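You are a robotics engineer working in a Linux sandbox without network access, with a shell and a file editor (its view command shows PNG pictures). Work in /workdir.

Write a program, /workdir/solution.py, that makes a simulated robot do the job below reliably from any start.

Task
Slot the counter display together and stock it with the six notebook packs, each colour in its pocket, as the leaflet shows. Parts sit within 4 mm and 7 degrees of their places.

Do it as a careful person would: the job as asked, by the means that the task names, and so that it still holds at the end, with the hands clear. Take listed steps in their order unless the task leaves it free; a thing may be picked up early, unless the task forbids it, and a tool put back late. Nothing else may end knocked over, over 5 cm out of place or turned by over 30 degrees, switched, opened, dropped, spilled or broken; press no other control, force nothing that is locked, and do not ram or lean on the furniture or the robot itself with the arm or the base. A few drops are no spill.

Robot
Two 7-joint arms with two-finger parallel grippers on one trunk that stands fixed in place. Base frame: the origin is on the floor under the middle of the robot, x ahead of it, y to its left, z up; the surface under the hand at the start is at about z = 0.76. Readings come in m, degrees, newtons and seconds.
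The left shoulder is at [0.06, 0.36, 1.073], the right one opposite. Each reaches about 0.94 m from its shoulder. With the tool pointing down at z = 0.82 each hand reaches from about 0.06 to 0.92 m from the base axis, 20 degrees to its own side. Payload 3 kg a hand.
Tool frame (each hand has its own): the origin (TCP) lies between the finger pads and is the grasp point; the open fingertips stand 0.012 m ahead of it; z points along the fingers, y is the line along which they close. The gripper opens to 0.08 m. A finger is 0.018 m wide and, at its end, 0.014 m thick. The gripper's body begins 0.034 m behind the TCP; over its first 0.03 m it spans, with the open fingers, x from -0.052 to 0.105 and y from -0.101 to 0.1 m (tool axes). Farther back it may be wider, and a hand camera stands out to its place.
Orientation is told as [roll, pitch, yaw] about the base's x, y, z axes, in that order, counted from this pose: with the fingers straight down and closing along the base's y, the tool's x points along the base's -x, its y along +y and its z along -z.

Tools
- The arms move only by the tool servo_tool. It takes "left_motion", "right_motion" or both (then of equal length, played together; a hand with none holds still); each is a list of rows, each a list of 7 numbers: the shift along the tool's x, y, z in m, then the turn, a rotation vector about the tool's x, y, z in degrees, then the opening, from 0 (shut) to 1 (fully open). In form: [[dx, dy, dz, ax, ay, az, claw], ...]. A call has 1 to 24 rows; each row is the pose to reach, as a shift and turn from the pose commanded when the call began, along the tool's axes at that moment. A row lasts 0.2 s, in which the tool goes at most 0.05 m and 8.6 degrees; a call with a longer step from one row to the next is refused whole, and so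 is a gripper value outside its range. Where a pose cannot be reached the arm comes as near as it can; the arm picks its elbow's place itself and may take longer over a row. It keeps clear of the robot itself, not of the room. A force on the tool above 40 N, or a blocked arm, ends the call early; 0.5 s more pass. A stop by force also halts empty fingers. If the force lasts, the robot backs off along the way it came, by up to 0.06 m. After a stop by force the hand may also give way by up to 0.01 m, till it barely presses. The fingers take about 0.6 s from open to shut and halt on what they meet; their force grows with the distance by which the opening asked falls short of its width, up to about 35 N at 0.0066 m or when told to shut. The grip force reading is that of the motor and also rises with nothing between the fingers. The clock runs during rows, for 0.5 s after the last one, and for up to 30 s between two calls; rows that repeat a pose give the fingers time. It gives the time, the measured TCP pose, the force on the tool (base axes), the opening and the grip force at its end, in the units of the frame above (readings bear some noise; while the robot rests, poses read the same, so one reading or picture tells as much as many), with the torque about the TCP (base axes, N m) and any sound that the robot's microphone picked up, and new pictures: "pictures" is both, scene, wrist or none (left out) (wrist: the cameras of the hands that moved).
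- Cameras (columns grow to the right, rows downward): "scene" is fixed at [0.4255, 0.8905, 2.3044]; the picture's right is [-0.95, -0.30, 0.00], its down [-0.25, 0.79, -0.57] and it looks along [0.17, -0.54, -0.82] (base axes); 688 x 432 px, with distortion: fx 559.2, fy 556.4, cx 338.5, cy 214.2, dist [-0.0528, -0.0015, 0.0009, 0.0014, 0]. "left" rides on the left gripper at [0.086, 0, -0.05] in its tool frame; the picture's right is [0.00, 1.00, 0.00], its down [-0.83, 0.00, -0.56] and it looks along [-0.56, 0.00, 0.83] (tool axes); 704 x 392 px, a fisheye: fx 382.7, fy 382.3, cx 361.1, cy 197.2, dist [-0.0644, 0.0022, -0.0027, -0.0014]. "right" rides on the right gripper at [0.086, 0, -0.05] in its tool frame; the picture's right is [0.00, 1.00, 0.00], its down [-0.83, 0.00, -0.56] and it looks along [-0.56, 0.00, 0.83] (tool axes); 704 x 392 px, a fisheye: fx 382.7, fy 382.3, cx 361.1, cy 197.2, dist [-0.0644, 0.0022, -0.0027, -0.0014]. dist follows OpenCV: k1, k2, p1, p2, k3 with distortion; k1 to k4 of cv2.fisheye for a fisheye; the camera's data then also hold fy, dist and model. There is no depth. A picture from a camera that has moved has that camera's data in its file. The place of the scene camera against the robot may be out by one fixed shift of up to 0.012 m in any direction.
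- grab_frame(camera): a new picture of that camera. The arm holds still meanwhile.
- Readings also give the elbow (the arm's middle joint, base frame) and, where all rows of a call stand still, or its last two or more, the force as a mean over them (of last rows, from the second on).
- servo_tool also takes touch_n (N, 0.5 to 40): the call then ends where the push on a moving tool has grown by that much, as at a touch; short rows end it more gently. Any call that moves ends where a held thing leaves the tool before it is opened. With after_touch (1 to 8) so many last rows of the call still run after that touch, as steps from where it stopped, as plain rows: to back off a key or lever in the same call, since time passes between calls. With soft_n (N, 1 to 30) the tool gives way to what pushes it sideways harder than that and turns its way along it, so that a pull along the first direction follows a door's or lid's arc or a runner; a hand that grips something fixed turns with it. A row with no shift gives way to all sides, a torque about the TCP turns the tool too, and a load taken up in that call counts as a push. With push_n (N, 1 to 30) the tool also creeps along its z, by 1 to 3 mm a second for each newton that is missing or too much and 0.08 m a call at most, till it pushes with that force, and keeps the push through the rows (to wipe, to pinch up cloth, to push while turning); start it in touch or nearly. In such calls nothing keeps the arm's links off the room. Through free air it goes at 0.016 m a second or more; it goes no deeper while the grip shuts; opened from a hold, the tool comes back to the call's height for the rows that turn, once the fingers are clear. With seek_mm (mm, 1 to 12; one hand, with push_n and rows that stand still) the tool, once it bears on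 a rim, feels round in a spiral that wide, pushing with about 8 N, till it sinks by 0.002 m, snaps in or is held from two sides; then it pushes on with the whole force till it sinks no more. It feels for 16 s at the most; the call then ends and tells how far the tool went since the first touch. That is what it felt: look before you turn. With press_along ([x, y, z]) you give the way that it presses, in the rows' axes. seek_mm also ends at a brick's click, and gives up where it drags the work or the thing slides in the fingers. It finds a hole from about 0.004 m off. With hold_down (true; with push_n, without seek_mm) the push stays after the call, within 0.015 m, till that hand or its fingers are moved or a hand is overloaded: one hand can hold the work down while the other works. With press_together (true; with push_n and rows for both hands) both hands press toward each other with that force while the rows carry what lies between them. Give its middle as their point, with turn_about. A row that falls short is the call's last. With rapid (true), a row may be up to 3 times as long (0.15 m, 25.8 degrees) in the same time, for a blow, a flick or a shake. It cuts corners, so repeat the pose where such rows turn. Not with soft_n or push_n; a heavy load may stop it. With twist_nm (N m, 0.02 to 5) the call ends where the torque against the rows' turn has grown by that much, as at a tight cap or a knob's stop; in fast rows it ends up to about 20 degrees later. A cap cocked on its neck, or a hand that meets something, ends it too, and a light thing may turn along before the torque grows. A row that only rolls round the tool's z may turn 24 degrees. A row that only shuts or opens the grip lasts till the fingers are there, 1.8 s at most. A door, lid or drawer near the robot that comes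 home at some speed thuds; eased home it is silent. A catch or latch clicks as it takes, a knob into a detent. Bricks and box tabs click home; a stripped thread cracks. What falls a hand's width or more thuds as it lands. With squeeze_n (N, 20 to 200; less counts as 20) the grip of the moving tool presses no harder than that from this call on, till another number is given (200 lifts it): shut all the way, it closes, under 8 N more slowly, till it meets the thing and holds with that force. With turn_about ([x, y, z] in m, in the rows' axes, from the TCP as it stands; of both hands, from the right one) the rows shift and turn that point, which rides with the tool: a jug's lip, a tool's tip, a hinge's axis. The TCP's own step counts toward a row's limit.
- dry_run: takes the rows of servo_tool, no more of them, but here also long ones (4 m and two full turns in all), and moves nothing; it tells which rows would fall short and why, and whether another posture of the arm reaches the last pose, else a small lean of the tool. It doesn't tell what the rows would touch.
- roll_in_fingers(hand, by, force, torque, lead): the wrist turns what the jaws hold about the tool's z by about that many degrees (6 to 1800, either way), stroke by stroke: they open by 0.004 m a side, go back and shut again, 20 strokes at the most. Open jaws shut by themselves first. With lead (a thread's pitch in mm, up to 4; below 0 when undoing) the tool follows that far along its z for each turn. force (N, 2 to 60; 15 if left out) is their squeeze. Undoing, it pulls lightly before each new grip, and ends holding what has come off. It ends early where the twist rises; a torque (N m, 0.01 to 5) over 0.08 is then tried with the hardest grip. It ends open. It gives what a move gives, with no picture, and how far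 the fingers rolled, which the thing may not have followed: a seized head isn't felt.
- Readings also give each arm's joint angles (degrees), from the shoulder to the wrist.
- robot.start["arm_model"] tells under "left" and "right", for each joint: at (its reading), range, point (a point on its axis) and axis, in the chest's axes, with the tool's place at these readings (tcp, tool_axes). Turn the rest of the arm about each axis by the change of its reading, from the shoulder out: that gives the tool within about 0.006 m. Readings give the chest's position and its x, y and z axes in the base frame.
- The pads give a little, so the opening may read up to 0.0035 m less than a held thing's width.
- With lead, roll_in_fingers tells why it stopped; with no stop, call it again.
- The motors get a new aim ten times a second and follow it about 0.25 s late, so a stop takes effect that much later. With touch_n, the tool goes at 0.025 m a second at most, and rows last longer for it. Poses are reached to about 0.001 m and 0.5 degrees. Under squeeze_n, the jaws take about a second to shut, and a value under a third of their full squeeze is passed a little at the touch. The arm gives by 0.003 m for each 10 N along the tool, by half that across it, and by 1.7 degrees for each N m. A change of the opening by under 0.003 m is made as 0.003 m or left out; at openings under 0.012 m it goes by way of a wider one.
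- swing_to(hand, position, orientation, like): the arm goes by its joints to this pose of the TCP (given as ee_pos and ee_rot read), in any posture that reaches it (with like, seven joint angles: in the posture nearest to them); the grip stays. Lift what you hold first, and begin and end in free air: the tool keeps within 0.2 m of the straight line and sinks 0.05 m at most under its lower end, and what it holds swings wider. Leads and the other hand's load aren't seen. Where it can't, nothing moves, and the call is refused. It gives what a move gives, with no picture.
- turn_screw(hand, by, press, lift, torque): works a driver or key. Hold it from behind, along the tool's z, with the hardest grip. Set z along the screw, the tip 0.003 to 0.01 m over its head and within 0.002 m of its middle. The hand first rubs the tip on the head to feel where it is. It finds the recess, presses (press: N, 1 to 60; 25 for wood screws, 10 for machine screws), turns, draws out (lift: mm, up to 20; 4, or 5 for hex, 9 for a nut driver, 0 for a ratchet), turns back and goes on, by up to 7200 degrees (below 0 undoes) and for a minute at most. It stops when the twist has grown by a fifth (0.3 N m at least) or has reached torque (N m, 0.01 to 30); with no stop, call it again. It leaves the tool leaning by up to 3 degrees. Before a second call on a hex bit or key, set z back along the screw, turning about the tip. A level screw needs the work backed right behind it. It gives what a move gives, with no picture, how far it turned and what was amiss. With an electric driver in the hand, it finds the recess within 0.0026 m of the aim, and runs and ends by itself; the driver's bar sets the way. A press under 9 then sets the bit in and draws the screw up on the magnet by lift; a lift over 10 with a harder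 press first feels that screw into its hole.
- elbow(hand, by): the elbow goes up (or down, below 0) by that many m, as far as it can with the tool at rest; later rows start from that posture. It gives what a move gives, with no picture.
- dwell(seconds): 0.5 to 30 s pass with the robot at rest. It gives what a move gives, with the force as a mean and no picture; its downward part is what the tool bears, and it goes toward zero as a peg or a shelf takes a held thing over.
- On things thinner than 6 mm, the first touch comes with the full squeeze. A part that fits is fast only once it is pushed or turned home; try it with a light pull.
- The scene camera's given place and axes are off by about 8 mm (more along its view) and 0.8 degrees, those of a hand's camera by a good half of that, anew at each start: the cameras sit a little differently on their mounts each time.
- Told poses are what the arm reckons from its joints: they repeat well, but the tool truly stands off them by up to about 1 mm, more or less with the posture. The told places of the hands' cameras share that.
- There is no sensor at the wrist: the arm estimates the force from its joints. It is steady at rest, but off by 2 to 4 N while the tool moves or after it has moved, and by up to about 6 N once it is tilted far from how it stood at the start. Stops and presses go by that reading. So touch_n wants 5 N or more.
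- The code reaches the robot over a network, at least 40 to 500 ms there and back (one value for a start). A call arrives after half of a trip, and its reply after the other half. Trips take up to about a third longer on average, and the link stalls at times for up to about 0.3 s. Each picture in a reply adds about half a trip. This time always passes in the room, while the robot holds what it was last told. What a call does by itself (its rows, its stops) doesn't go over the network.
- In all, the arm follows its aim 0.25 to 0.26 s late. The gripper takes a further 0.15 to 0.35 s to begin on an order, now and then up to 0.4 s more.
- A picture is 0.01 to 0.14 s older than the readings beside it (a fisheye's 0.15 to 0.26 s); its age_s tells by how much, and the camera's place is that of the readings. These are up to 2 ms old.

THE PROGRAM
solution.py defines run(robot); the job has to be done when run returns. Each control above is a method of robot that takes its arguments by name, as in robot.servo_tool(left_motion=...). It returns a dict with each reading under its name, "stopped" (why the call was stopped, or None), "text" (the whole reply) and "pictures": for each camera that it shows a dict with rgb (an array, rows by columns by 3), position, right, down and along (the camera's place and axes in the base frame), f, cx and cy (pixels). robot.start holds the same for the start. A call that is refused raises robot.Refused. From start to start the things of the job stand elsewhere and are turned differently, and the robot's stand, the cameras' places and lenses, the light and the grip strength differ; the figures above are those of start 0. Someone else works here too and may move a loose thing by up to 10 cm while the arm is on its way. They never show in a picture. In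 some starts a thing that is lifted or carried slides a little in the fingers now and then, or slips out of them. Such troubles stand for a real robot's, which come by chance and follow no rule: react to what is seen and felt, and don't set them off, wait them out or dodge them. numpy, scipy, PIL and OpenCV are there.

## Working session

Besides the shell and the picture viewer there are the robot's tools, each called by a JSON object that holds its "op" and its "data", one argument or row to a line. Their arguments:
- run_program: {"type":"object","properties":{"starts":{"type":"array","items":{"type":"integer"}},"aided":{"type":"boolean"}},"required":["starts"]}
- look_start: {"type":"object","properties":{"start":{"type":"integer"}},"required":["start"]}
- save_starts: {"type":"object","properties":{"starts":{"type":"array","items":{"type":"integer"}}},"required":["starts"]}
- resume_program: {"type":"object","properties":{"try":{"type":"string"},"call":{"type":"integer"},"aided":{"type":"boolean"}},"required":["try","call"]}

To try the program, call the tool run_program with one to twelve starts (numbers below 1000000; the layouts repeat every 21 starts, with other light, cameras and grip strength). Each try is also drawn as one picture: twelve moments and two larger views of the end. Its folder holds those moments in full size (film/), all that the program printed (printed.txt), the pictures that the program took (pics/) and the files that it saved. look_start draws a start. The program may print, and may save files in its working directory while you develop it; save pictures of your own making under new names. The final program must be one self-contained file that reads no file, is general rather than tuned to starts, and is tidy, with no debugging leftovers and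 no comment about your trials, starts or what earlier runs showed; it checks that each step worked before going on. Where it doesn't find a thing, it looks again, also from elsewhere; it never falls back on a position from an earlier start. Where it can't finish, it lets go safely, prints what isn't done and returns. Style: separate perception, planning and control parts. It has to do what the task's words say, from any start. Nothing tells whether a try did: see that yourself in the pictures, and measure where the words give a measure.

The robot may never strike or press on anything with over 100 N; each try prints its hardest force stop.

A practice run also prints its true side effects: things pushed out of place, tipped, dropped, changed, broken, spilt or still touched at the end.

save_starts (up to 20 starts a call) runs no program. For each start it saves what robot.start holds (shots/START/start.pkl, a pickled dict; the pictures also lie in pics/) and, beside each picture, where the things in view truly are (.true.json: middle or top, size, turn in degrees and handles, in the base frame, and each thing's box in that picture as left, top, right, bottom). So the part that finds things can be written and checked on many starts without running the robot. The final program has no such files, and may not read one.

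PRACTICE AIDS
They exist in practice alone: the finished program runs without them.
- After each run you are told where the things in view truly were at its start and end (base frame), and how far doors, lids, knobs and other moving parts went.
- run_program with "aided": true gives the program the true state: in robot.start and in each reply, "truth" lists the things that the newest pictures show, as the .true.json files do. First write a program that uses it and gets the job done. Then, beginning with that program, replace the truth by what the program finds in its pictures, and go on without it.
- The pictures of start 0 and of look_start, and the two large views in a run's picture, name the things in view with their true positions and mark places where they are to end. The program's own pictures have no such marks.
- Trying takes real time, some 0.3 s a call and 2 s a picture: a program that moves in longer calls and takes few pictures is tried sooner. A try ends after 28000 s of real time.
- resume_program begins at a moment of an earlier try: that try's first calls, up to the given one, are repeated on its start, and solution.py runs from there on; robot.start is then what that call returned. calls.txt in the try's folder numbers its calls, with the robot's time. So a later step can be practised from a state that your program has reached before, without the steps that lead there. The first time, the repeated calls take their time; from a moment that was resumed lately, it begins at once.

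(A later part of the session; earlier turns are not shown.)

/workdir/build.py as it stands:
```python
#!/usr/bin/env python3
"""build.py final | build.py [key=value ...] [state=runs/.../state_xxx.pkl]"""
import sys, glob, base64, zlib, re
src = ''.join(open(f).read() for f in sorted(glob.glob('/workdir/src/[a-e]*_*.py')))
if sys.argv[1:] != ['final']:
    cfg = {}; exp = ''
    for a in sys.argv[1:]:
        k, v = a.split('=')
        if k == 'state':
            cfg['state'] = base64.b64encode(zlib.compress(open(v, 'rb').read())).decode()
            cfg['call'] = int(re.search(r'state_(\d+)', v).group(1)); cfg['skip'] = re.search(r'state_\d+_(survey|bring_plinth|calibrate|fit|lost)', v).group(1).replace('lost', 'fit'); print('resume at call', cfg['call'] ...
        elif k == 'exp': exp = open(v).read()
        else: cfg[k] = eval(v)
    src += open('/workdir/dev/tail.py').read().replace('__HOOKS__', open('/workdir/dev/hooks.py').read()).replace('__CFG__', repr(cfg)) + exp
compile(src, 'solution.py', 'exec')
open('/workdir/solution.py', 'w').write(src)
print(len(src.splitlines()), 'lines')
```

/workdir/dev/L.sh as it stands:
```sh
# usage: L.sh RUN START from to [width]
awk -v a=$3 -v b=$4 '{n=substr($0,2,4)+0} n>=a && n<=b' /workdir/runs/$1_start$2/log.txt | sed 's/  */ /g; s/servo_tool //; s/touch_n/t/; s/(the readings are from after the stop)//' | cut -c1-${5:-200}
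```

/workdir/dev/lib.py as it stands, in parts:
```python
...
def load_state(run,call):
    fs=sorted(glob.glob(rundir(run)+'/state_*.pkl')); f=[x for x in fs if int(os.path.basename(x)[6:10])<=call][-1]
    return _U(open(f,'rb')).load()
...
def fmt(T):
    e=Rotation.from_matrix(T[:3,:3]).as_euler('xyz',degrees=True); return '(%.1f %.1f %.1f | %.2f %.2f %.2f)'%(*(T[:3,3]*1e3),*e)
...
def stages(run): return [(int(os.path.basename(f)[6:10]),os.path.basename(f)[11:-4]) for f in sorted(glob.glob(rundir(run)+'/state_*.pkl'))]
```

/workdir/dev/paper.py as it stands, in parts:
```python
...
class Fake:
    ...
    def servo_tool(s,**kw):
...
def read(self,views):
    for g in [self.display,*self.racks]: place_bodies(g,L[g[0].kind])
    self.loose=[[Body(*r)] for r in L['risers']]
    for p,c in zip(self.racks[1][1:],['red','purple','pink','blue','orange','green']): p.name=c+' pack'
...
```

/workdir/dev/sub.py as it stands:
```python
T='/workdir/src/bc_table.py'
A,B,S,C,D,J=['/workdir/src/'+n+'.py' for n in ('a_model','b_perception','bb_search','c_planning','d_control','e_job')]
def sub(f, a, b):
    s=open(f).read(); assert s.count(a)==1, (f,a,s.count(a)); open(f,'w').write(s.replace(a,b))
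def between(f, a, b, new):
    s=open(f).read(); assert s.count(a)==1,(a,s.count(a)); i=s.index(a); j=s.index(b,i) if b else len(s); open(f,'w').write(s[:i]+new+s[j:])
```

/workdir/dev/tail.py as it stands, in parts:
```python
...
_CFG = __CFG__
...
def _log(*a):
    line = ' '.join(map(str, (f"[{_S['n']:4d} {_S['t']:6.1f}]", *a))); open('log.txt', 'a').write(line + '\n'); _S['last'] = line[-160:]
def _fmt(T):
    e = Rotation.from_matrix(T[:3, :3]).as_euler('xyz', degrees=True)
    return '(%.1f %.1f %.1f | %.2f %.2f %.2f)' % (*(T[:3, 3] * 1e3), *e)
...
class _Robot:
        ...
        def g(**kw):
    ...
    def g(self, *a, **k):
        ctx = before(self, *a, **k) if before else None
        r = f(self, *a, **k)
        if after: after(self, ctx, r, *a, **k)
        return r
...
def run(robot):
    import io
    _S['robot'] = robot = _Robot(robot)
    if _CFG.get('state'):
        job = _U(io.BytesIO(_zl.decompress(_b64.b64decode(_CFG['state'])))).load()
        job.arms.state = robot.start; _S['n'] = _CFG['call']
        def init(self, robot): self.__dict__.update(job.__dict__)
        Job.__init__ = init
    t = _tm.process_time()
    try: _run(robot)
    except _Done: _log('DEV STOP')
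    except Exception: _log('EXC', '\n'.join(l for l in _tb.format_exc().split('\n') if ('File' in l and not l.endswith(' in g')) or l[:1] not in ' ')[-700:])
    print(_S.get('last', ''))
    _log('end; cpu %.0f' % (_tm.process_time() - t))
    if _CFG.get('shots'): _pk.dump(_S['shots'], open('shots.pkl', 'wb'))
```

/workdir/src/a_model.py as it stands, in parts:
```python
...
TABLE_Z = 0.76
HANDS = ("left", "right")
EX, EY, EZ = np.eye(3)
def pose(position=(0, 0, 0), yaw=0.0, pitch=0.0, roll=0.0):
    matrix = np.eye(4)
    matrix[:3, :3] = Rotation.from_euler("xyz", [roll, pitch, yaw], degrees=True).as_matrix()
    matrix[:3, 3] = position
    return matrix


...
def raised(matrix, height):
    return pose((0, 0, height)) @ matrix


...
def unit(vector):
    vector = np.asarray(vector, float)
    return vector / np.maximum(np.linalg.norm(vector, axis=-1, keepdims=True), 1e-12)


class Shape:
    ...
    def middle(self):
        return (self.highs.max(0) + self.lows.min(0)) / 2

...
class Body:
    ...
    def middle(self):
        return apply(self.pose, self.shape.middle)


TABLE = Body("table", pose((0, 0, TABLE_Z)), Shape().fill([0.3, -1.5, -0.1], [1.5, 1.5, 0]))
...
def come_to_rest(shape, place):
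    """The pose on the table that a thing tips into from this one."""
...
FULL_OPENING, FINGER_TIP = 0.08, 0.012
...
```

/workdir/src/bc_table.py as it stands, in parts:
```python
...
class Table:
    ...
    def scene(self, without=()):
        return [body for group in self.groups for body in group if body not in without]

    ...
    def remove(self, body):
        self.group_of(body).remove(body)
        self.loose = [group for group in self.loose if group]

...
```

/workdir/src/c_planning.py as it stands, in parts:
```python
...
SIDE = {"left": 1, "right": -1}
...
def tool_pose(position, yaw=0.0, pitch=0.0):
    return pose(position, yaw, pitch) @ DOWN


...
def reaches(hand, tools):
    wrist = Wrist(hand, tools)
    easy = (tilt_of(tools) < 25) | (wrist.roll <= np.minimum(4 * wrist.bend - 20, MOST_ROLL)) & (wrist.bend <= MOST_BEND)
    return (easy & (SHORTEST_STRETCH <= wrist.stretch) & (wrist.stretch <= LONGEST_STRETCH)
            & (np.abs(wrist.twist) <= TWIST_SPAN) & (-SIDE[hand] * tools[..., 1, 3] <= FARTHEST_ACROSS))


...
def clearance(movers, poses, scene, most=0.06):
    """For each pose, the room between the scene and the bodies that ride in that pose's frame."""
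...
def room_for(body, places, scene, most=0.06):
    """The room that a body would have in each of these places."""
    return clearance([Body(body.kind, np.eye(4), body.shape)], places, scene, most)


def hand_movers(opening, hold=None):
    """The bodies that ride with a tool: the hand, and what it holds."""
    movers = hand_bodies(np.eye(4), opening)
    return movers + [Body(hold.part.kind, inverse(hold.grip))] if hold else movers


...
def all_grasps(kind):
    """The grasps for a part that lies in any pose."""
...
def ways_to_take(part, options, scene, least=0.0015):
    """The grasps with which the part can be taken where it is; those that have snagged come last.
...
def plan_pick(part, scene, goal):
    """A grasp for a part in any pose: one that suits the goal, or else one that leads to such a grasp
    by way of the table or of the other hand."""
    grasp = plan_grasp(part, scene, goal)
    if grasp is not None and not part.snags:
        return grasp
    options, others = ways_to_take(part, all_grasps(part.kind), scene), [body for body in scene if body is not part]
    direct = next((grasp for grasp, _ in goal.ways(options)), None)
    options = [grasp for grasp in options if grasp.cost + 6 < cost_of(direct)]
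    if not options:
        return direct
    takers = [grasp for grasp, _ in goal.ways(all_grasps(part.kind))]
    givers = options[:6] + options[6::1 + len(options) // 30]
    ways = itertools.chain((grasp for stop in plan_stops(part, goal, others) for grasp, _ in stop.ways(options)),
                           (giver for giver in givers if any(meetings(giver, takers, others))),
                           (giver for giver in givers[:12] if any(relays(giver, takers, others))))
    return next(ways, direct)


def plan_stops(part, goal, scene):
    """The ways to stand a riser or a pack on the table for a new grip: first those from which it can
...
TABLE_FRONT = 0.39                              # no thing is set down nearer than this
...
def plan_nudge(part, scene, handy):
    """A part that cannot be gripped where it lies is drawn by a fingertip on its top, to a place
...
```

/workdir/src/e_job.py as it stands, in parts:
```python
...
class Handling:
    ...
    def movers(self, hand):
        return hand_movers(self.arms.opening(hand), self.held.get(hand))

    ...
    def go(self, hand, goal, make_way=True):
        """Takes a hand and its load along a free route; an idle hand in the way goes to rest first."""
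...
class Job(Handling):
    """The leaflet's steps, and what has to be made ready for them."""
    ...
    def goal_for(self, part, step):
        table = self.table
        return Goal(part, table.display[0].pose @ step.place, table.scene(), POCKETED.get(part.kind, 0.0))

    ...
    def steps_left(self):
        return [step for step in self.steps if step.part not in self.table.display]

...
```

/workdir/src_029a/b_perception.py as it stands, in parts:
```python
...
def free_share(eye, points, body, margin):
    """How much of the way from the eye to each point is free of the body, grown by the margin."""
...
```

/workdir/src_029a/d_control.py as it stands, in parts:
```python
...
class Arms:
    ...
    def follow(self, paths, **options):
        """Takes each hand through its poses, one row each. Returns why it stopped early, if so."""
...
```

```bash
cd /workdir && python - <<'EOF'
exec(open('/workdir/dev/sub.py').read())
sub(C,'''    ways = itertools.chain((grasp for stop in plan_stops(part, goal, others) for grasp, _ in stop.ways(options)),
''','''    stops = [] if direct else plan_stops(part, goal, others)
    ways = itertools.chain((grasp for stop in stops for grasp, _ in stop.ways(options)),
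''')
sub('/workdir/dev/tail.py',"        job.arms.state = robot.start;","""        for b in [*job.table.scene(), *job.table.lost, *(g.part for g in job.held.values())]: b.__dict__.setdefault('reversible', b.kind == 'post' or 'riser' in b.kind)
        job.arms.state = robot.start;""")
EOF
cat > dev/x_drop.py <<'EOF'

_rng = np.random.default_rng(_CFG.get('seed', 0))
_ins = Job.insert
def _drop_insert(s, hand, place):
    i = 20 - len(s.steps_left())
    if i in _CFG['drops']:
        _CFG['drops'].remove(i)
        hold = s.held[hand]; part = hold.part
        for _ in range(3000):
            p = pose((_rng.uniform(.45, .8), _rng.uniform(-.45, .5), TABLE_Z + _CFG.get('dropz', 0.07)), _rng.uniform(0, 360), _rng.uniform(-25, 25), _rng.choice([-1, 1]) * _rng.uniform(12, 30))
            tool = p @ hold.grip
            if reaches(hand, tool) and room_for(part, raised(p, -0.07), s.table.scene(), 0.1)[0] > _CFG.get('droproom', 0.05) and clearance(s.movers(hand), tool, [TABLE, *s.table.scene()])[0] > 0.03: break
        s.go(hand, tool)
        _log('TESTDROP', part.name, _fmt(p))
        r = s.arms.robot
        r.servo_tool(**{hand + '_motion': [[0, 0, 0, 0, 0, 0, 1]] * 5})
        r.servo_tool(**{hand + '_motion': [[0, 0, -0.03 * k, 0, 0, 0, 1] for k in (1, 2)] + [[0, 0, -0.06, 0, 0, 0, s.arms.claw[hand]]] * 5})
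        s.arms.state = r.servo_tool(**{hand + '_motion': [[0, 0, 0, 0, 0, 0, s.arms.claw[hand]]]})
        s.arms.aim[hand] = s.arms.tool(hand)
        s.arms.follow({hand: [s.arms.aim[hand]]})
    return _ins(s, hand, place)
Job.insert = _drop_insert
EOF
ls runs/028_start26/state_*; python build.py state=$(ls runs/028_start26/state_*fit_panel.pkl | head -1) exp=dev/x_drop.py "drops=[0,3,4,7,9,11,13,17,19]" attempts=5
```

```text
runs/028_start26/state_0000_survey.pkl
runs/028_start26/state_0014_bring_plinth.pkl
runs/028_start26/state_0203_bring_plinth.pkl
runs/028_start26/state_0238_calibrate.pkl
runs/028_start26/state_0259_fit_panel.pkl
runs/028_start26/state_0309_fit_panel.pkl
runs/028_start26/state_0343_fit_panel.pkl
runs/028_start26/state_0409_fit_price_board.pkl
runs/028_start26/state_0456_fit_low_board.pkl
runs/028_start26/state_0486_fit_high_board.pkl
runs/028_start26/state_0519_fit_tall_board.pkl
runs/028_start26/state_0565_fit_low_riser.pkl
runs/028_start26/state_0597_fit_low_riser.pkl
runs/028_start26/state_0627_fit_tall_riser.pkl
runs/028_start26/state_0665_fit_tall_riser.pkl
runs/028_start26/state_0693_fit_blue_pack.pkl
runs/028_start26/state_0724_fit_orange_pack.pkl
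runs/028_start26/state_0757_fit_red_pack.pkl
runs/028_start26/state_0789_fit_green_pack.pkl
runs/028_start26/state_0821_fit_pink_pack.pkl
runs/028_start26/state_0855_fit_purple_pack.pkl
runs/028_start26/state_0885_fit_post.pkl
runs/028_start26/state_0918_fit_post.pkl
runs/028_start26/state_0949_fit_header.pkl
resume at call 259
3078 lines
```

{"op": "resume_program", "data": {
  "try": "028_start26",
  "call": 259
}}

```text
start 26: the program ran to its end; ended at 688 s after 41 calls; force stops 2, the hardest at 40 N; side effects: none; picture: runs/029_start26/film.png
truly, at the start (base frame, m): display plinth middle [0.76, -0.041, 0.773], turned -2.0 degrees; stepped side panel middle [0.787, 0.345, 0.842], turned -81.0 degrees; stepped side panel middle [0.826, 0.351, 0.842], turned -81.0 degrees; stepped side panel middle [0.866, 0.357, 0.842], turned -81.0 degrees; price board middle [0.63, 0.312, 0.788], turned -81.0 degrees; low cross board middle [0.709, 0.324, 0.803], turned -81.0 degrees; high cross board middle [0.749, 0.33, 0.818], turned -81.0 degrees; tall cross board middle [0.907, 0.355, 0.833], turned -81.0 degrees; low riser middle [0.423, 0.194, 0.775], turned 13.0 degrees; low riser middle [0.593, -0.221, 0.775], turned 64.0 degrees; tall riser middle [0.516, 0.028, 0.79], turned -176.0 degrees; tall riser middle [0.47, -0.376, 0.79], turned 51.0 degrees; blue notebook pack middle [0.742, -0.389, 0.839], turned -93.0 degrees; orange notebook pack middle [0.808, -0.262, 0.839], turned -93.0 degrees; red notebook pack middle [0.688, -0.257, 0.839], turned -93.0 degrees; green notebook pack middle [0.802, -0.392, 0.839], turned -93.0 degrees
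truly, at the end (base frame, m): display plinth middle [0.528, -0.001, 0.773], turned -88.0 degrees; stepped side panel middle [0.633, -0.05, 0.786], turned 89.0 degrees; stepped side panel middle [0.826, 0.351, 0.842], turned -81.0 degrees; stepped side panel middle [0.866, 0.357, 0.842], turned -81.0 degrees; price board middle [0.63, 0.312, 0.788], turned -81.0 degrees; low cross board middle [0.709, 0.324, 0.803], turned -81.0 degrees; high cross board middle [0.749, 0.33, 0.818], turned -81.0 degrees; tall cross board middle [0.907, 0.355, 0.833], turned -81.0 degrees; low riser middle [0.39, 0.263, 0.775], turned 90.0 degrees; low riser middle [0.576, -0.262, 0.775], turned 64.0 degrees; tall riser middle [0.517, 0.311, 0.79], turned -180.0 degrees; tall riser middle [0.47, -0.376, 0.79], turned 51.0 degrees; blue notebook pack middle [0.742, -0.389, 0.839], turned -93.0 degrees; orange notebook pack middle [0.808, -0.262, 0.839], turned -93.0 degrees; red notebook pack middle [0.688, -0.257, 0.839], turned -93.0 degrees; green notebook pack middle [0.802, -0.392, 0.839], turned -93.0 degrees
Trying again: the left hand has lost what it held.
Trying again: the panel cannot be gripped where it is.
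Trying again: the panel cannot be gripped where it is.
Trying again: the panel cannot be gripped where it is.
Giving up: the panel cannot be gripped where it is. Not in place: panel, panel, panel, price board, low board, high board, tall board, low riser, low riser, tall riser, tall riser, blue pack, orange pack, red pack, green pack, pink pack, purple pack, post, post, header.
[ 298  677.4]   Trouble: the panel cannot be gripped where it is
```

```bash
cd /workdir; bash dev/L.sh 029 26 0 2000 220; ls runs/029_start26
```

```text
[ 259 590.7] ===== fit panel
[ 261 595.1] confirm board rack True (5.20 0.67 -0.00 | -0.00 0.00 0.14) sup 0.81
[ 261 595.1] part panel True (0.01 0.15 -0.00 | 0.10 -0.00 0.04) sup 0.84
[ 264 604.6] . {'t': 8.0} l [0.7953 0.2872 0.8901] F[-0.1, -0.2, 0.6] w0.0156
[ 267 608.3] close_on panel left (56.7 0.0 125.0 | 0.00 0.00 -180.00) tool (795.3 287.2 891.0 | -0.27 0.00 99.26) True w 0.0042
[ 267 608.3] lift panel left
[ 271 625.1] TESTDROP panel (737.8 6.0 830.0 | -16.79 15.09 83.65)
[ 275 633.0] Trouble: the left hand has lost what it held
[ 275 633.0] RECOVER
[ 275 633.0] SLIP/LOST panel (722.1 23.4 885.2 | -16.70 15.00 83.90)
[ 294 663.0] confirm plinth True (1.41 -0.54 -0.00 | 0.00 -0.00 -0.01) sup 0.82
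[ 294 663.0] confirm board rack True (-3.15 -2.86 0.00 | 0.00 -0.00 0.15) sup 0.83
[ 294 663.0] FOUND panel 4 (705.4 -51.4 761.4 | -71.83 0.67 89.31) rel (55.5 177.4 1.4 | -71.83 0.67 177.42) sup 0.89
[ 294 663.0] ===== fit panel
[ 294 663.0] nudge panel (705.4 -51.4 761.4 | -71.83 0.67 89.31)
[ 294 663.0] Trouble: the panel cannot be gripped where it is
[ 294 663.0] RECOVER
[ 298 677.4] ===== fit panel
[ 298 677.4] nudge panel (705.4 -51.4 761.4 | -71.83 0.67 89.31)
[ 298 677.4] Trouble: the panel cannot be gripped where it is
[ 298 677.4] RECOVER
[ 298 677.4] ===== fit panel
[ 298 677.4] nudge panel (705.4 -51.4 761.4 | -71.83 0.67 89.31)
[ 298 677.4] Trouble: the panel cannot be gripped where it is
[ 298 677.4] RECOVER
[ 298 677.4] ===== fit panel
[ 298 677.4] nudge panel (705.4 -51.4 761.4 | -71.83 0.67 89.31)
[ 298 677.4] Trouble: the panel cannot be gripped where it is
[ 300 688.3] end; cpu 16
calls.txt
film
film.png
log.txt
o0294_001_lost_panel.jpg
pics
printed.txt
solution.py
state_0259_fit_panel.pkl
state_0294_fit_panel.pkl
state_0294_lost.pkl
state_0298_fit_panel.pkl
```

View /workdir/runs/029_start26/o0294_001_lost_panel.jpg

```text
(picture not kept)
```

```bash
cd /workdir && cat > /tmp/t.py <<'EOF'
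exec(open('/workdir/dev/lib.py').read())
job=load_state('029_start26',298); T=job.table; step=job.steps[0]; part=step.part; goal=job.goal_for(part,step)
others=T.scene(without=[part]); print(room_for(part,part.pose,others), fmt(come_to_rest(part.shape,part.pose)))
opts=ways_to_take(part,all_grasps('panel'),T.scene()); print(len(opts))
def handy(m,o):
    r=plan_pick(m,o,goal); print(fmt(m.pose),r and (r.hand,r.cost)); return r
print(plan_nudge(part,T.scene(),handy))
flat=come_to_rest(part.shape,part.pose)
for yaw in range(0,360,30):
    way=pose(yaw=yaw)[:3,0]
    print(yaw,room_for(part,[pose(way*d)@part.pose for d in (0,.01,.02,.05,.1)],others),room_for(part,[pose(way*d)@flat for d in (.06,.08,.11,.14)],others))
EOF
python /tmp/t.py
```

```text
[-0.0002] (709.2 -51.3 762.0 | -90.00 0.00 89.20)
0
None
0 [-0.0002  0.0029  0.0061  0.0155  0.037 ] [-0.004   0.0139  0.0439  0.06  ]
30 [-0.0002  0.0026  0.0054  0.0137  0.0276] [-0.004   0.0045  0.031   0.0574]
60 [-0.0002  0.0015  0.0031  0.0082  0.0165] [-0.004  -0.004  -0.004   0.0079]
90 [-0.0002 -0.0001  0.      0.0003  0.0008] [-0.004 -0.004 -0.004 -0.004]
120 [-0.0002 -0.0017 -0.0031 -0.0076 -0.015 ] [-0.004 -0.004 -0.004 -0.004]
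150 [-0.0002 -0.0029 -0.0055 -0.0135 -0.0266] [-0.004 -0.004 -0.004 -0.004]
180 [-0.0002 -0.0033 -0.0065 -0.0159 -0.0273] [-0.004 -0.004 -0.004 -0.004]
210 [-0.0002 -0.003  -0.0057 -0.014  -0.0273] [-0.004 -0.004 -0.004 -0.004]
240 [-0.0002 -0.0018 -0.0035 -0.0084 -0.0165] [-0.004 -0.004 -0.004 -0.004]
270 [-0.0002 -0.0003 -0.0004 -0.0007 -0.0103] [-0.004 -0.004 -0.004 -0.004]
300 [-0.0002  0.0013  0.0028  0.0073 -0.0112] [-0.004 -0.004 -0.004 -0.004]
330 [-0.0002  0.0025  0.0052  0.0132  0.0265] [-0.004   0.0019  0.0219  0.0079]
```

```bash
cd /workdir && python - <<'EOF'
exec(open('/workdir/dev/sub.py').read())
between(C,'def plan_nudge(part, scene, handy):','def table_spots','''def plan_touch(part, shifts, scene):
    """A hand and its poses, to draw the part through these shifts with a fingertip on its leading half."""
    for lead in (0.02, 0.035, 0):
        over = part.middle + lead * unit(shifts[-1, :3, 3]) + 0.3 * EZ
        shares = [free_share(point, (point - 0.6 * EZ)[None], part, 0.003)[0]
                  for point in over + 0.007 * np.array([EX, EY, -EX, -EY])]
        top = over + (FINGER_TIP - 0.6 * min(shares) - 0.003) * EZ
        for hand, tilt, yaw in itertools.product(sorted(HANDS, key=lambda hand: -SIDE[hand] * top[1]),
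                                                 (0, 15, 30) * (max(shares) < 1), range(0, 360, 30)):
            path = shifts @ tool_pose(top, yaw, -tilt)
            if reaches(hand, path).all() and clearance(hand_movers(0), path, scene).min() >= 0.008:
                return hand, list(path)
    return None


def plan_nudge(part, scene, handy):
    """A part that cannot be gripped where it lies is drawn to a place where it is handy, along a way
    on which it does not tip over. Returns the hand and its poses."""
    others, flat = [body for body in scene if body is not part], come_to_rest(part.shape, part.pose)
    size, least = part.shape.size, min(0.008, room_for(part, part.pose, others)[0] - 0.001)
    ways = [pose(yaw=yaw)[:3, :3] @ flat[:3, np.argmin(np.abs(flat[2, :3]) - size)] for yaw in range(0, 360, 30)]
    ways = [way for way in ways if np.max(np.abs(way @ flat[:3, :3]) / size) * (np.abs(flat[2, :3]) @ size) < 0.62]
    for distance, way in itertools.product((0.02, 0.04, 0.06, 0.08, 0.11, 0.14, 0.18, 0.23), ways):
        shifts, moved = np.array([pose(way * distance * share) for share in np.linspace(0, 1, 11)]), copy.copy(part)
        moved.pose = shifts[-1] @ flat
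        if (moved.middle[0] >= TABLE_FRONT and room_for(part, shifts @ part.pose, others).min() >= least
                and room_for(part, moved.pose, others)[0] >= 0.008):
            plan = plan_touch(part, shifts, others)
            if plan and handy(moved, others):
                return plan
    return None


''')
EOF
python /tmp/t.py | head -20; cat > /tmp/t2.py <<'EOF'
exec(open('/workdir/dev/lib.py').read())
import re
for n in (194,):
    print([s for s in stages('028_start21')])
EOF
python /tmp/t2.py; grep -E "FOUND" runs/02[678]*/log.txt | cut -c1-200
```

```text
[-0.0002] (709.2 -51.3 762.0 | -90.00 0.00 89.20)
0
[(0, 'survey'), (14, 'bring_plinth'), (105, 'calibrate'), (125, 'fit_panel'), (162, 'fit_panel'), (190, 'fit_panel'), (190, 'lost'), (194, 'fit_panel'), (197, 'fit_panel'), (201, 'fit_panel'), (204, 'fit_price_board'), (235, 'fit_price_board'), (237, 'fit_price_board'), (238, 'fit_price_board'), (241, 'fit_low_board'), (245, 'fit_low_board'), (248, 'fit_high_board'), (278, 'fit_high_board'), (301, 'fit_high_board'), (323, 'fit_high_board'), (336, 'fit_high_board'), (356, 'fit_tall_board'), (385, 'fit_low_riser'), (416, 'fit_low_riser'), (427, 'fit_low_riser'), (435, 'fit_tall_riser'), (467, 'fit_tall_riser'), (496, 'fit_blue_pack'), (528, 'fit_orange_pack'), (554, 'fit_red_pack'), (586, 'fit_red_pack'), (586, 'lost'), (590, 'fit_red_pack'), (593, 'fit_green_pack'), (625, 'fit_green_pack'), (649, 'fit_green_pack'), (673, 'fit_green_pack'), (675, 'fit_green_pack'), (684, 'fit_pink_pack'), (723, 'fit_purple_pack'), (767, 'lost'), (773, 'lost'), (785, 'lost'), (791, 'lost'), (803, 'lost'), (809, 'lost'), (822, 'lost'), (828, 'lost'), (845, 'lost'), (851, 'lost'), (864, 'lost'), (871, 'lost'), (883, 'lost'), (889, 'lost'), (902, 'lost'), (908, 'lost'),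 (926, 'lost'), (932, 'lost'), (944, 'lost'), (950, 'lost'), (962, 'lost'), (968, 'lost'), (982, 'lost'), (990, 'lost'), (1007, 'lost'), (1013, 'lost'), (1025, 'lost'), (1031, 'lost'), (1043, 'lost'), (1049, 'lost'), (1062, 'lost'), (1068, 'lost'), (1075, 'fit_post'), (1108, 'fit_post'), (1146, 'fit_header')]
runs/027_start18/log.txt:[ 371  709.6]   FOUND low riser 4 (389.9 269.5 759.4 | -0.38 -0.23 0.69) rel (-237.2 -145.9 -0.6 | -0.38 -0.23 90.79) sup 0.83
runs/027_start22/log.txt:[  54  127.9]   FOUND low riser 4 (553.9 147.1 759.2 | -0.85 0.56 96.34) rel (-239.1 -208.1 -0.8 | -0.85 0.56 -175.97) sup 0.90
runs/027_start33/log.txt:[  43  120.1]   NOT FOUND low riser 4 (543.9 189.3 760.0 | 0.00 0.00 74.77) rel (-101.9 -268.2 0.0 | 0.00 0.00 174.87) sup 0.21
runs/027_start33/log.txt:[  49  136.6]   FOUND low riser 6 (544.9 188.1 759.9 | 0.39 -0.19 75.22) rel (-105.4 -266.5 -0.1 | 0.39 -0.19 175.60) sup 0.68
runs/027_start33/log.txt:[  66  176.1]   FOUND low riser 4 (548.5 191.3 760.3 | -0.75 -0.88 75.33) rel (-100.1 -267.6 0.3 | -0.75 -0.88 176.55) sup 0.68
runs/027_start33/log.txt:[  86  223.8]   NOT FOUND low riser 4 (548.3 191.2 760.0 | -0.00 -0.00 75.32) rel (-104.1 -264.6 0.0 | -0.00 -0.00 175.48) sup 0.41
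runs/027_start33/log.txt:[  92  241.9]   FOUND low riser 6 (546.0 189.2 760.3 | 1.45 0.06 75.36) rel (-107.0 -266.4 0.3 | 1.45 0.06 175.58) sup 0.59
runs/027_start33/log.txt:[ 108  279.4]   FOUND low riser 4 (548.6 191.1 760.1 | -0.46 -0.79 75.35) rel (-102.3 -267.9 0.1 | -0.46 -0.79 175.99) sup 0.68
runs/027_start33/log.txt:[ 125  321.0]   FOUND low riser 4 (550.4 188.6 756.4 | -3.33 0.43 75.75) rel (-102.0 -262.1 -3.6 | -3.33 0.43 175.88) sup 0.56
runs/027_start33/log.txt:[ 155  387.6]   FOUND low riser 4 (559.5 50.3 754.4 | -0.05 -1.01 166.13) rel (31.6 -234.3 -5.6 | -0.05 -1.01 -93.65) sup 0.63
runs/027_start33/log.txt:[1160 2250.7]   NOT FOUND header 4 (611.3 28.3 996.6 | 0.22 0.08 -91.73) rel (-0.0 74.7 236.6 | 0.22 0.08 0.01) sup 0.10
runs/027_start33/log.txt:[1166 2270.0]   NOT FOUND header 6 (611.3 28.3 996.6 | 0.22 0.08 -91.73) rel (-0.0 74.7 236.6 | 0.22 0.08 0.01) sup 0.12
runs/027_start33/log.txt:[1179 2304.9]   NOT FOUND header 6 (611.3 28.3 996.6 | 0.22 0.08 -91.73) rel (-0.0 74.7 236.6 | 0.22 0.08 0.01) sup 0.14
runs/027_start33/log.txt:[1185 2328.4]   NOT FOUND header 8 (611.3 28.3 996.6 | 0.22 0.08 -91.73) rel (-3.2 76.5 236.6 | 0.22 0.08 -0.03) sup 0.13
runs/027_start33/log.txt:[1197 2366.5]   FOUND header 6 (603.4 -215.4 772.8 | 0.55 6.69 -91.17) rel (240.6 75.5 12.8 | 0.55 6.69 0.41) sup 0.85
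runs/027_start33/log.txt:[1236 2455.3]   FOUND header 4 (744.9 -95.8 772.9 | -89.77 6.23 -5.77) rel (119.9 213.3 12.9 | -89.77 6.23 85.64) sup 0.60
runs/028_start21/log.txt:[ 190  398.7]   FOUND panel 4 (637.9 128.6 809.2 | 90.36 42.97 -114.58) rel (-183.7 101.5 49.2 | 90.36 42.97 -23.04) sup 0.85
runs/028_start21/log.txt:[ 586  990.3]   FOUND red pack 4 (646.1 -76.8 774.8 | -90.69 -0.15 -92.69) rel (20.9 114.7 14.8 | -90.69 -0.15 -1.11) sup 0.79
runs/028_start21/log.txt:[ 767 1296.1]   NOT FOUND purple pack 4 (556.8 -107.9 845.6 | 0.04 0.06 -91.63) rel (54.7 26.2 85.6 | 0.04 0.06 0.17) sup 0.28
runs/028_start21/log.txt:[ 773 1313.6]   NOT FOUND purple pack 6 (556.8 -107.9 845.6 | 0.04 0.06 -91.63) rel (55.5 25.9 85.6 | 0.04 0.06 0.29) sup 0.25
runs/028_start21/log.txt:[ 785 1346.1]   NOT FOUND purple pack 6 (556.8 -107.9 845.6 | 0.04 0.06 -91.63) rel (53.8 26.0 85.6 | 0.04 0.06 0.16) sup 0.24
runs/028_start21/log.txt:[ 791 1366.9]   NOT FOUND purple pack 8 (556.8 -107.9 845.6 | 0.04 0.06 -91.63) rel (54.0 26.1 85.6 | 0.04 0.06 0.06) sup 0.22
runs/028_start21/log.txt:[ 803 1401.4]   NOT FOUND purple pack 6 (556.8 -107.9 845.6 | 0.04 0.06 -91.63) rel (54.4 26.1 85.6 | 0.04 0.06 0.12) sup 0.23
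runs/028_start21/log.txt:[ 809 1420.3]   NOT FOUND purple pack 8 (556.8 -107.9 845.6 | 0.04 0.06 -91.63) rel (54.2 25.7 85.6 | 0.04 0.06 0.17) sup 0.23
runs/028_start21/log.txt:[ 822 1454.3]   NOT FOUND purple pack 6 (556.8 -107.9 845.6 | 0.04 0.06 -91.63) rel (55.2 26.0 85.6 | 0.04 0.06 -0.08) sup 0.26
runs/028_start21/log.txt:[ 828 1475.3]   NOT FOUND purple pack 8 (556.8 -107.9 845.6 | 0.04 0.06 -91.63) rel (55.0 26.0 85.6 | 0.04 0.06 -0.05) sup 0.25
runs/028_start21/log.txt:[ 845 1514.4]   NOT FOUND purple pack 4 (556.8 -107.9 845.6 | 0.04 0.06 -91.63) rel (54.6 26.1 85.6 | 0.04 0.06 0.26) sup 0.27
runs/028_start21/log.txt:[ 851 1533.4]   NOT FOUND purple pack 6 (556.8 -107.9 845.6 | 0.04 0.06 -91.63) rel (54.7 25.9 85.6 | 0.04 0.06 0.31) sup 0.26
runs/028_start21/log.txt:[ 864 1566.2]   NOT FOUND purple pack 6 (556.8 -107.9 845.6 | 0.04 0.06 -91.63) rel (54.3 26.3 85.6 | 0.04 0.06 0.21) sup 0.27
runs/028_start21/log.txt:[ 871 1590.9]   NOT FOUND purple pack 8 (556.8 -107.9 845.6 | 0.04 0.06 -91.63) rel (54.1 26.5 85.6 | 0.04 0.06 0.19) sup 0.21
runs/028_start21/log.txt:[ 883 1626.3]   NOT FOUND purple pack 6 (556.8 -107.9 845.6 | 0.04 0.06 -91.63) rel (54.5 26.2 85.6 | 0.04 0.06 0.03) sup 0.22
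runs/028_start21/log.txt:[ 889 1646.8]   NOT FOUND purple pack 8 (556.8 -107.9 845.6 | 0.04 0.06 -91.63) rel (54.3 25.9 85.6 | 0.04 0.06 0.10) sup 0.21
runs/028_start21/log.txt:[ 902 1681.6]   NOT FOUND purple pack 6 (556.8 -107.9 845.6 | 0.04 0.06 -91.63) rel (55.5 25.9 85.6 | 0.04 0.06 0.04) sup 0.24
runs/028_start21/log.txt:[ 908 1703.5]   NOT FOUND purple pack 8 (556.8 -107.9 845.6 | 0.04 0.06 -91.63) rel (55.3 26.1 85.6 | 0.04 0.06 0.03) sup 0.26
runs/028_start21/log.txt:[ 926 1743.1]   NOT FOUND purple pack 4 (556.8 -107.9 845.6 | 0.04 0.06 -91.63) rel (55.1 26.0 85.6 | 0.04 0.06 0.14) sup 0.26
runs/028_start21/log.txt:[ 932 1760.7]   NOT FOUND purple pack 6 (556.8 -107.9 845.6 | 0.04 0.06 -91.63) rel (55.8 25.9 85.6 | 0.04 0.06 0.24) sup 0.24
runs/028_start21/log.txt:[ 944 1793.3]   NOT FOUND purple pack 6 (556.8 -107.9 845.6 | 0.04 0.06 -91.63) rel (54.4 26.2 85.6 | 0.04 0.06 0.46) sup 0.25
runs/028_start21/log.txt:[ 950 1816.0]   NOT FOUND purple pack 8 (556.8 -107.9 845.6 | 0.04 0.06 -91.63) rel (54.2 26.1 85.6 | 0.04 0.06 0.18) sup 0.24
runs/028_start21/log.txt:[ 962 1851.4]   NOT FOUND purple pack 6 (556.8 -107.9 845.6 | 0.04 0.06 -91.63) rel (54.7 26.1 85.6 | 0.04 0.06 0.16) sup 0.24
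runs/028_start21/log.txt:[ 968 1872.0]   NOT FOUND purple pack 8 (556.8 -107.9 845.6 | 0.04 0.06 -91.63) rel (54.1 25.6 85.6 | 0.04 0.06 0.15) sup 0.24
runs/028_start21/log.txt:[ 982 1911.6]   NOT FOUND purple pack 6 (556.8 -107.9 845.6 | 0.04 0.06 -91.63) rel (56.9 25.9 85.6 | 0.04 0.06 -0.03) sup 0.26
runs/028_start21/log.txt:[ 990 1938.1]   NOT FOUND purple pack 8 (556.8 -107.9 845.6 | 0.04 0.06 -91.63) rel (56.5 26.1 85.6 | 0.04 0.06 -0.04) sup 0.26
runs/028_start21/log.txt:[1007 1974.2]   NOT FOUND purple pack 4 (556.8 -107.9 845.6 | 0.04 0.06 -91.63) rel (54.9 26.5 85.6 | 0.04 0.06 -0.13) sup 0.26
runs/028_start21/log.txt:[1013 1992.3]   NOT FOUND purple pack 6 (556.8 -107.9 845.6 | 0.04 0.06 -91.63) rel (54.6 26.2 85.6 | 0.04 0.06 -0.01) sup 0.25
runs/028_start21/log.txt:[1025 2024.4]   NOT FOUND purple pack 6 (556.8 -107.9 845.6 | 0.04 0.06 -91.63) rel (54.3 25.7 85.6 | 0.04 0.06 -0.06) sup 0.25
runs/028_start21/log.txt:[1031 2043.5]   NOT FOUND purple pack 8 (556.8 -107.9 845.6 | 0.04 0.06 -91.63) rel (54.3 26.0 85.6 | 0.04 0.06 -0.09) sup 0.23
runs/028_start21/log.txt:[1043 2077.7]   NOT FOUND purple pack 6 (556.8 -107.9 845.6 | 0.04 0.06 -91.63) rel (54.6 25.9 85.6 | 0.04 0.06 0.17) sup 0.23
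runs/028_start21/log.txt:[1049 2099.5]   NOT FOUND purple pack 8 (556.8 -107.9 845.6 | 0.04 0.06 -91.63) rel (55.0 26.0 85.6 | 0.04 0.06 0.06) sup 0.22
runs/028_start21/log.txt:[1062 2134.6]   NOT FOUND purple pack 6 (556.8 -107.9 845.6 | 0.04 0.06 -91.63) rel (55.8 26.0 85.6 | 0.04 0.06 -0.04) sup 0.23
runs/028_start21/log.txt:[1068 2154.6]   NOT FOUND purple pack 8 (556.8 -107.9 845.6 | 0.04 0.06 -91.63) rel (56.0 26.0 85.6 | 0.04 0.06 -0.10) sup 0.24
runs/028_start24/log.txt:[ 663 1160.7]   FOUND tall riser 4 (554.7 -342.6 772.6 | -89.42 0.36 168.37) rel (263.5 9.4 12.6 | -89.42 0.36 -99.58) sup 0.93
runs/028_start24/log.txt:[ 972 1780.3]   FOUND header 4 (629.0 -117.2 911.1 | 177.89 -89.70 -90.49) rel (35.6 74.6 151.1 | 177.89 -89.70 1.77) sup 0.76
runs/028_start25/log.txt:[ 713 1272.8]   FOUND tall riser 4 (560.2 69.6 898.8 | 5.19 -30.89 -90.76) rel (-36.6 28.5 138.8 | 5.19 -30.89 -2.01) sup 0.80
runs/028_start27/log.txt:[ 456  984.9]   FOUND low riser 4 (466.0 282.3 758.8 | -2.11 0.20 89.97) rel (-380.2 -72.8 -1.2 | -2.11 0.20 -179.42) sup 0.82
runs/028_start29/log.txt:[ 844 1593.0]   FOUND header 4 (703.4 170.0 787.8 | -92.24 -0.81 -110.82) rel (-210.5 89.5 27.8 | -92.24 -0.81 -12.85) sup 0.95
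runs/028_start29/log.txt:[ 914 1731.3]   FOUND header 4 (704.4 187.1 786.2 | -90.27 -0.92 -110.47) rel (-227.9 88.3 26.2 | -90.27 -0.92 -12.47) sup 0.95
runs/028_start30/log.txt:[ 320  649.0]   FOUND low riser 4 (471.9 254.7 758.5 | -1.37 0.13 29.12) rel (-316.4 -56.0 -1.5 | -1.37 0.13 118.99) sup 0.86
runs/028_start30/log.txt:[ 423  851.6]   FOUND price board 4 (541.7 263.1 765.8 | -0.40 -0.02 -91.22) rel (-324.1 13.4 5.8 | -0.40 -0.02 -1.39) sup 0.89Traceback (most recent call last):
  File "/tmp/t.py", line 7, in <module>
    print(plan_nudge(part,T.scene(),handy))
          ~~~~~~~~~~^^^^^^^^^^^^^^^^^^^^^^
  File "solution", line 1961, in plan_nudge
  File "solution", line 1942, in plan_touch
TypeError: can't multiply sequence by non-int of type 'numpy.bool'
```

```bash
cd /workdir && grep -n "def plan_touch" -A 75 src/c_planning.py; cat /tmp/t.py
```

```text
597:def plan_touch(part, shifts, scene):
598-    """A hand and its poses, to draw the part through these shifts with a fingertip on its leading half."""
599-    for lead in (0.02, 0.035, 0):
600-        over = part.middle + lead * unit(shifts[-1, :3, 3]) + 0.3 * EZ
601-        shares = [free_share(point, (point - 0.6 * EZ)[None], part, 0.003)[0]
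602-                  for point in over + 0.007 * np.array([EX, EY, -EX, -EY])]
603-        top = over + (FINGER_TIP - 0.6 * min(shares) - 0.003) * EZ
604-        for hand, tilt, yaw in itertools.product(sorted(HANDS, key=lambda hand: -SIDE[hand] * top[1]),
605-                                                 (0, 15, 30) * (max(shares) < 1), range(0, 360, 30)):
606-            path = shifts @ tool_pose(top, yaw, -tilt)
607-            if reaches(hand, path).all() and clearance(hand_movers(0), path, scene).min() >= 0.008:
608-                return hand, list(path)
609-    return None
610-
611-
612-def plan_nudge(part, scene, handy):
613-    """A part that cannot be gripped where it lies is drawn to a place where it is handy, along a way
614-    on which it does not tip over. Returns the hand and its poses."""
615-    others, flat = [body for body in scene if body is not part], come_to_rest(part.shape, part.pose)
616-    size, least = part.shape.size, min(0.008, room_for(part, part.pose, others)[0] - 0.001)
617-    ways = [pose(yaw=yaw)[:3, :3] @ flat[:3, np.argmin(np.abs(flat[2, :3]) - size)] for yaw in range(0, 360, 30)]
618-    ways = [way for way in ways if np.max(np.abs(way @ flat[:3, :3]) / size) * (np.abs(flat[2, :3]) @ size) < 0.62]
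619-    for distance, way in itertools.product((0.02, 0.04, 0.06, 0.08, 0.11, 0.14, 0.18, 0.23), ways):
620-        shifts, moved = np.array([pose(way * distance * share) for share in np.linspace(0, 1, 11)]), copy.copy(part)
621-        moved.pose = shifts[-1] @ flat
622-        if (moved.middle[0] >= TABLE_FRONT and room_for(part, shifts @ part.pose, others).min() >= least
623-                and room_for(part, moved.pose, others)[0] >= 0.008):
624-            plan = plan_touch(part, shifts, others)
625-            if plan and handy(moved, others):
626-                return plan
627-    return None
628-
629-
630-def table_spots(near, span):
631-    """Places on the strip of table in front of the racks, the nearest first."""
632-    spots = [pose((x, y, TABLE_Z), yaw) for x in np.arange(TABLE_FRONT, 0.6, 0.025) for y in np.arange(*span, 0.025)
633-             for yaw in (0, 90) if (y > span[0] + 0.04 if yaw else x > TABLE_FRONT + 0.02)]
634-    return sorted(spots, key=lambda spot: np.linalg.norm(spot[:3, 3] - near))
635-
636-
637-def plan_aside(hold, held, scene):
638-    """A free spot for a part that is held in that pose, with its lowest face on the table."""
639-    level = come_to_rest(hold.part.shape, held)
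640-    middle = apply(level, hold.part.shape.middle)
641-    places = np.array(table_spots(middle, (-0.6, 0.6))) @ pose((-middle[0], -middle[1], -TABLE_Z)) @ level
642-    rooms = room_for(hold.part, places, scene)
643-    return next((place for margin in (0.055, 0.02) for place in places[rooms >= margin]
644-                 if usable([hold], place, scene)), None)
645-
646-
647-SMALL_PULL, SMALL_TURN = 0.04, 20.0             # well short of putting a rack out of place
648-
649-
650-def plan_pull(rack, home, scene):
651-    """Where a rack is to be drawn so that its parts can be taken. The board rack goes back to its
652-    home later; the others stay, and are drawn only a little."""
653-    base, origin, yaw = rack[0], home[:3, 3], yaw_of(home)
654-    if base.kind == "post stand":
655-        way = unit((SHOULDER["left" if origin[1] > 0 else "right"] - origin) * (1, 1, 0))
656-        turn = np.clip(wrap(np.degrees(np.arctan2(way[1], way[0])) + 90 - yaw, 180), -SMALL_TURN, SMALL_TURN)
657-        places = (pose(origin + way * SMALL_PULL * shift, yaw + turn * share)
658-                  for shift in (1, 0.75, 0.5) for share in (1, 0.5, 0))
659-    else:
660-        pulls = np.arange(0.025, 0.24, 0.01) if base.kind == "board rack" else (0.03, SMALL_PULL)
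661-        places = (home @ pose((0, -pull, 0)) for spare in (0.03, 0.012, 0.002) for pull in pulls
662-                  if all_handy(rack, home @ pose((0, spare - pull, 0)), scene))
663-    place = next((place for place in places if room_for(base, place, scene)[0] >= 0.008
664-                  and plan_handle(rack, place, scene)), base.pose)
665-    distance, angle = gap_between(base.pose, place)
666-    return place if distance > 0.005 or angle > 4 else None
667-
668-
669-def all_handy(rack, place, scene):
670-    """Whether the rack's parts could be taken from straight above, were it at that place."""
671-    motion = place @ inverse(rack[0].pose)
672-    return all(usable([grasp for grasp in plain_grasps(part.kind) if tilt_of(grasp.grip) < 1], motion @ part.pose, scene)
exec(open('/workdir/dev/lib.py').read())
job=load_state('029_start26',298); T=job.table; step=job.steps[0]; part=step.part; goal=job.goal_for(part,step)
others=T.scene(without=[part]); print(room_for(part,part.pose,others), fmt(come_to_rest(part.shape,part.pose)))
opts=ways_to_take(part,all_grasps('panel'),T.scene()); print(len(opts))
def handy(m,o):
    r=plan_pick(m,o,goal); print(fmt(m.pose),r and (r.hand,r.cost)); return r
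print(plan_nudge(part,T.scene(),handy))
flat=come_to_rest(part.shape,part.pose)
for yaw in range(0,360,30):
    way=pose(yaw=yaw)[:3,0]
    print(yaw,room_for(part,[pose(way*d)@part.pose for d in (0,.01,.02,.05,.1)],others),room_for(part,[pose(way*d)@flat for d in (.06,.08,.11,.14)],others))
```

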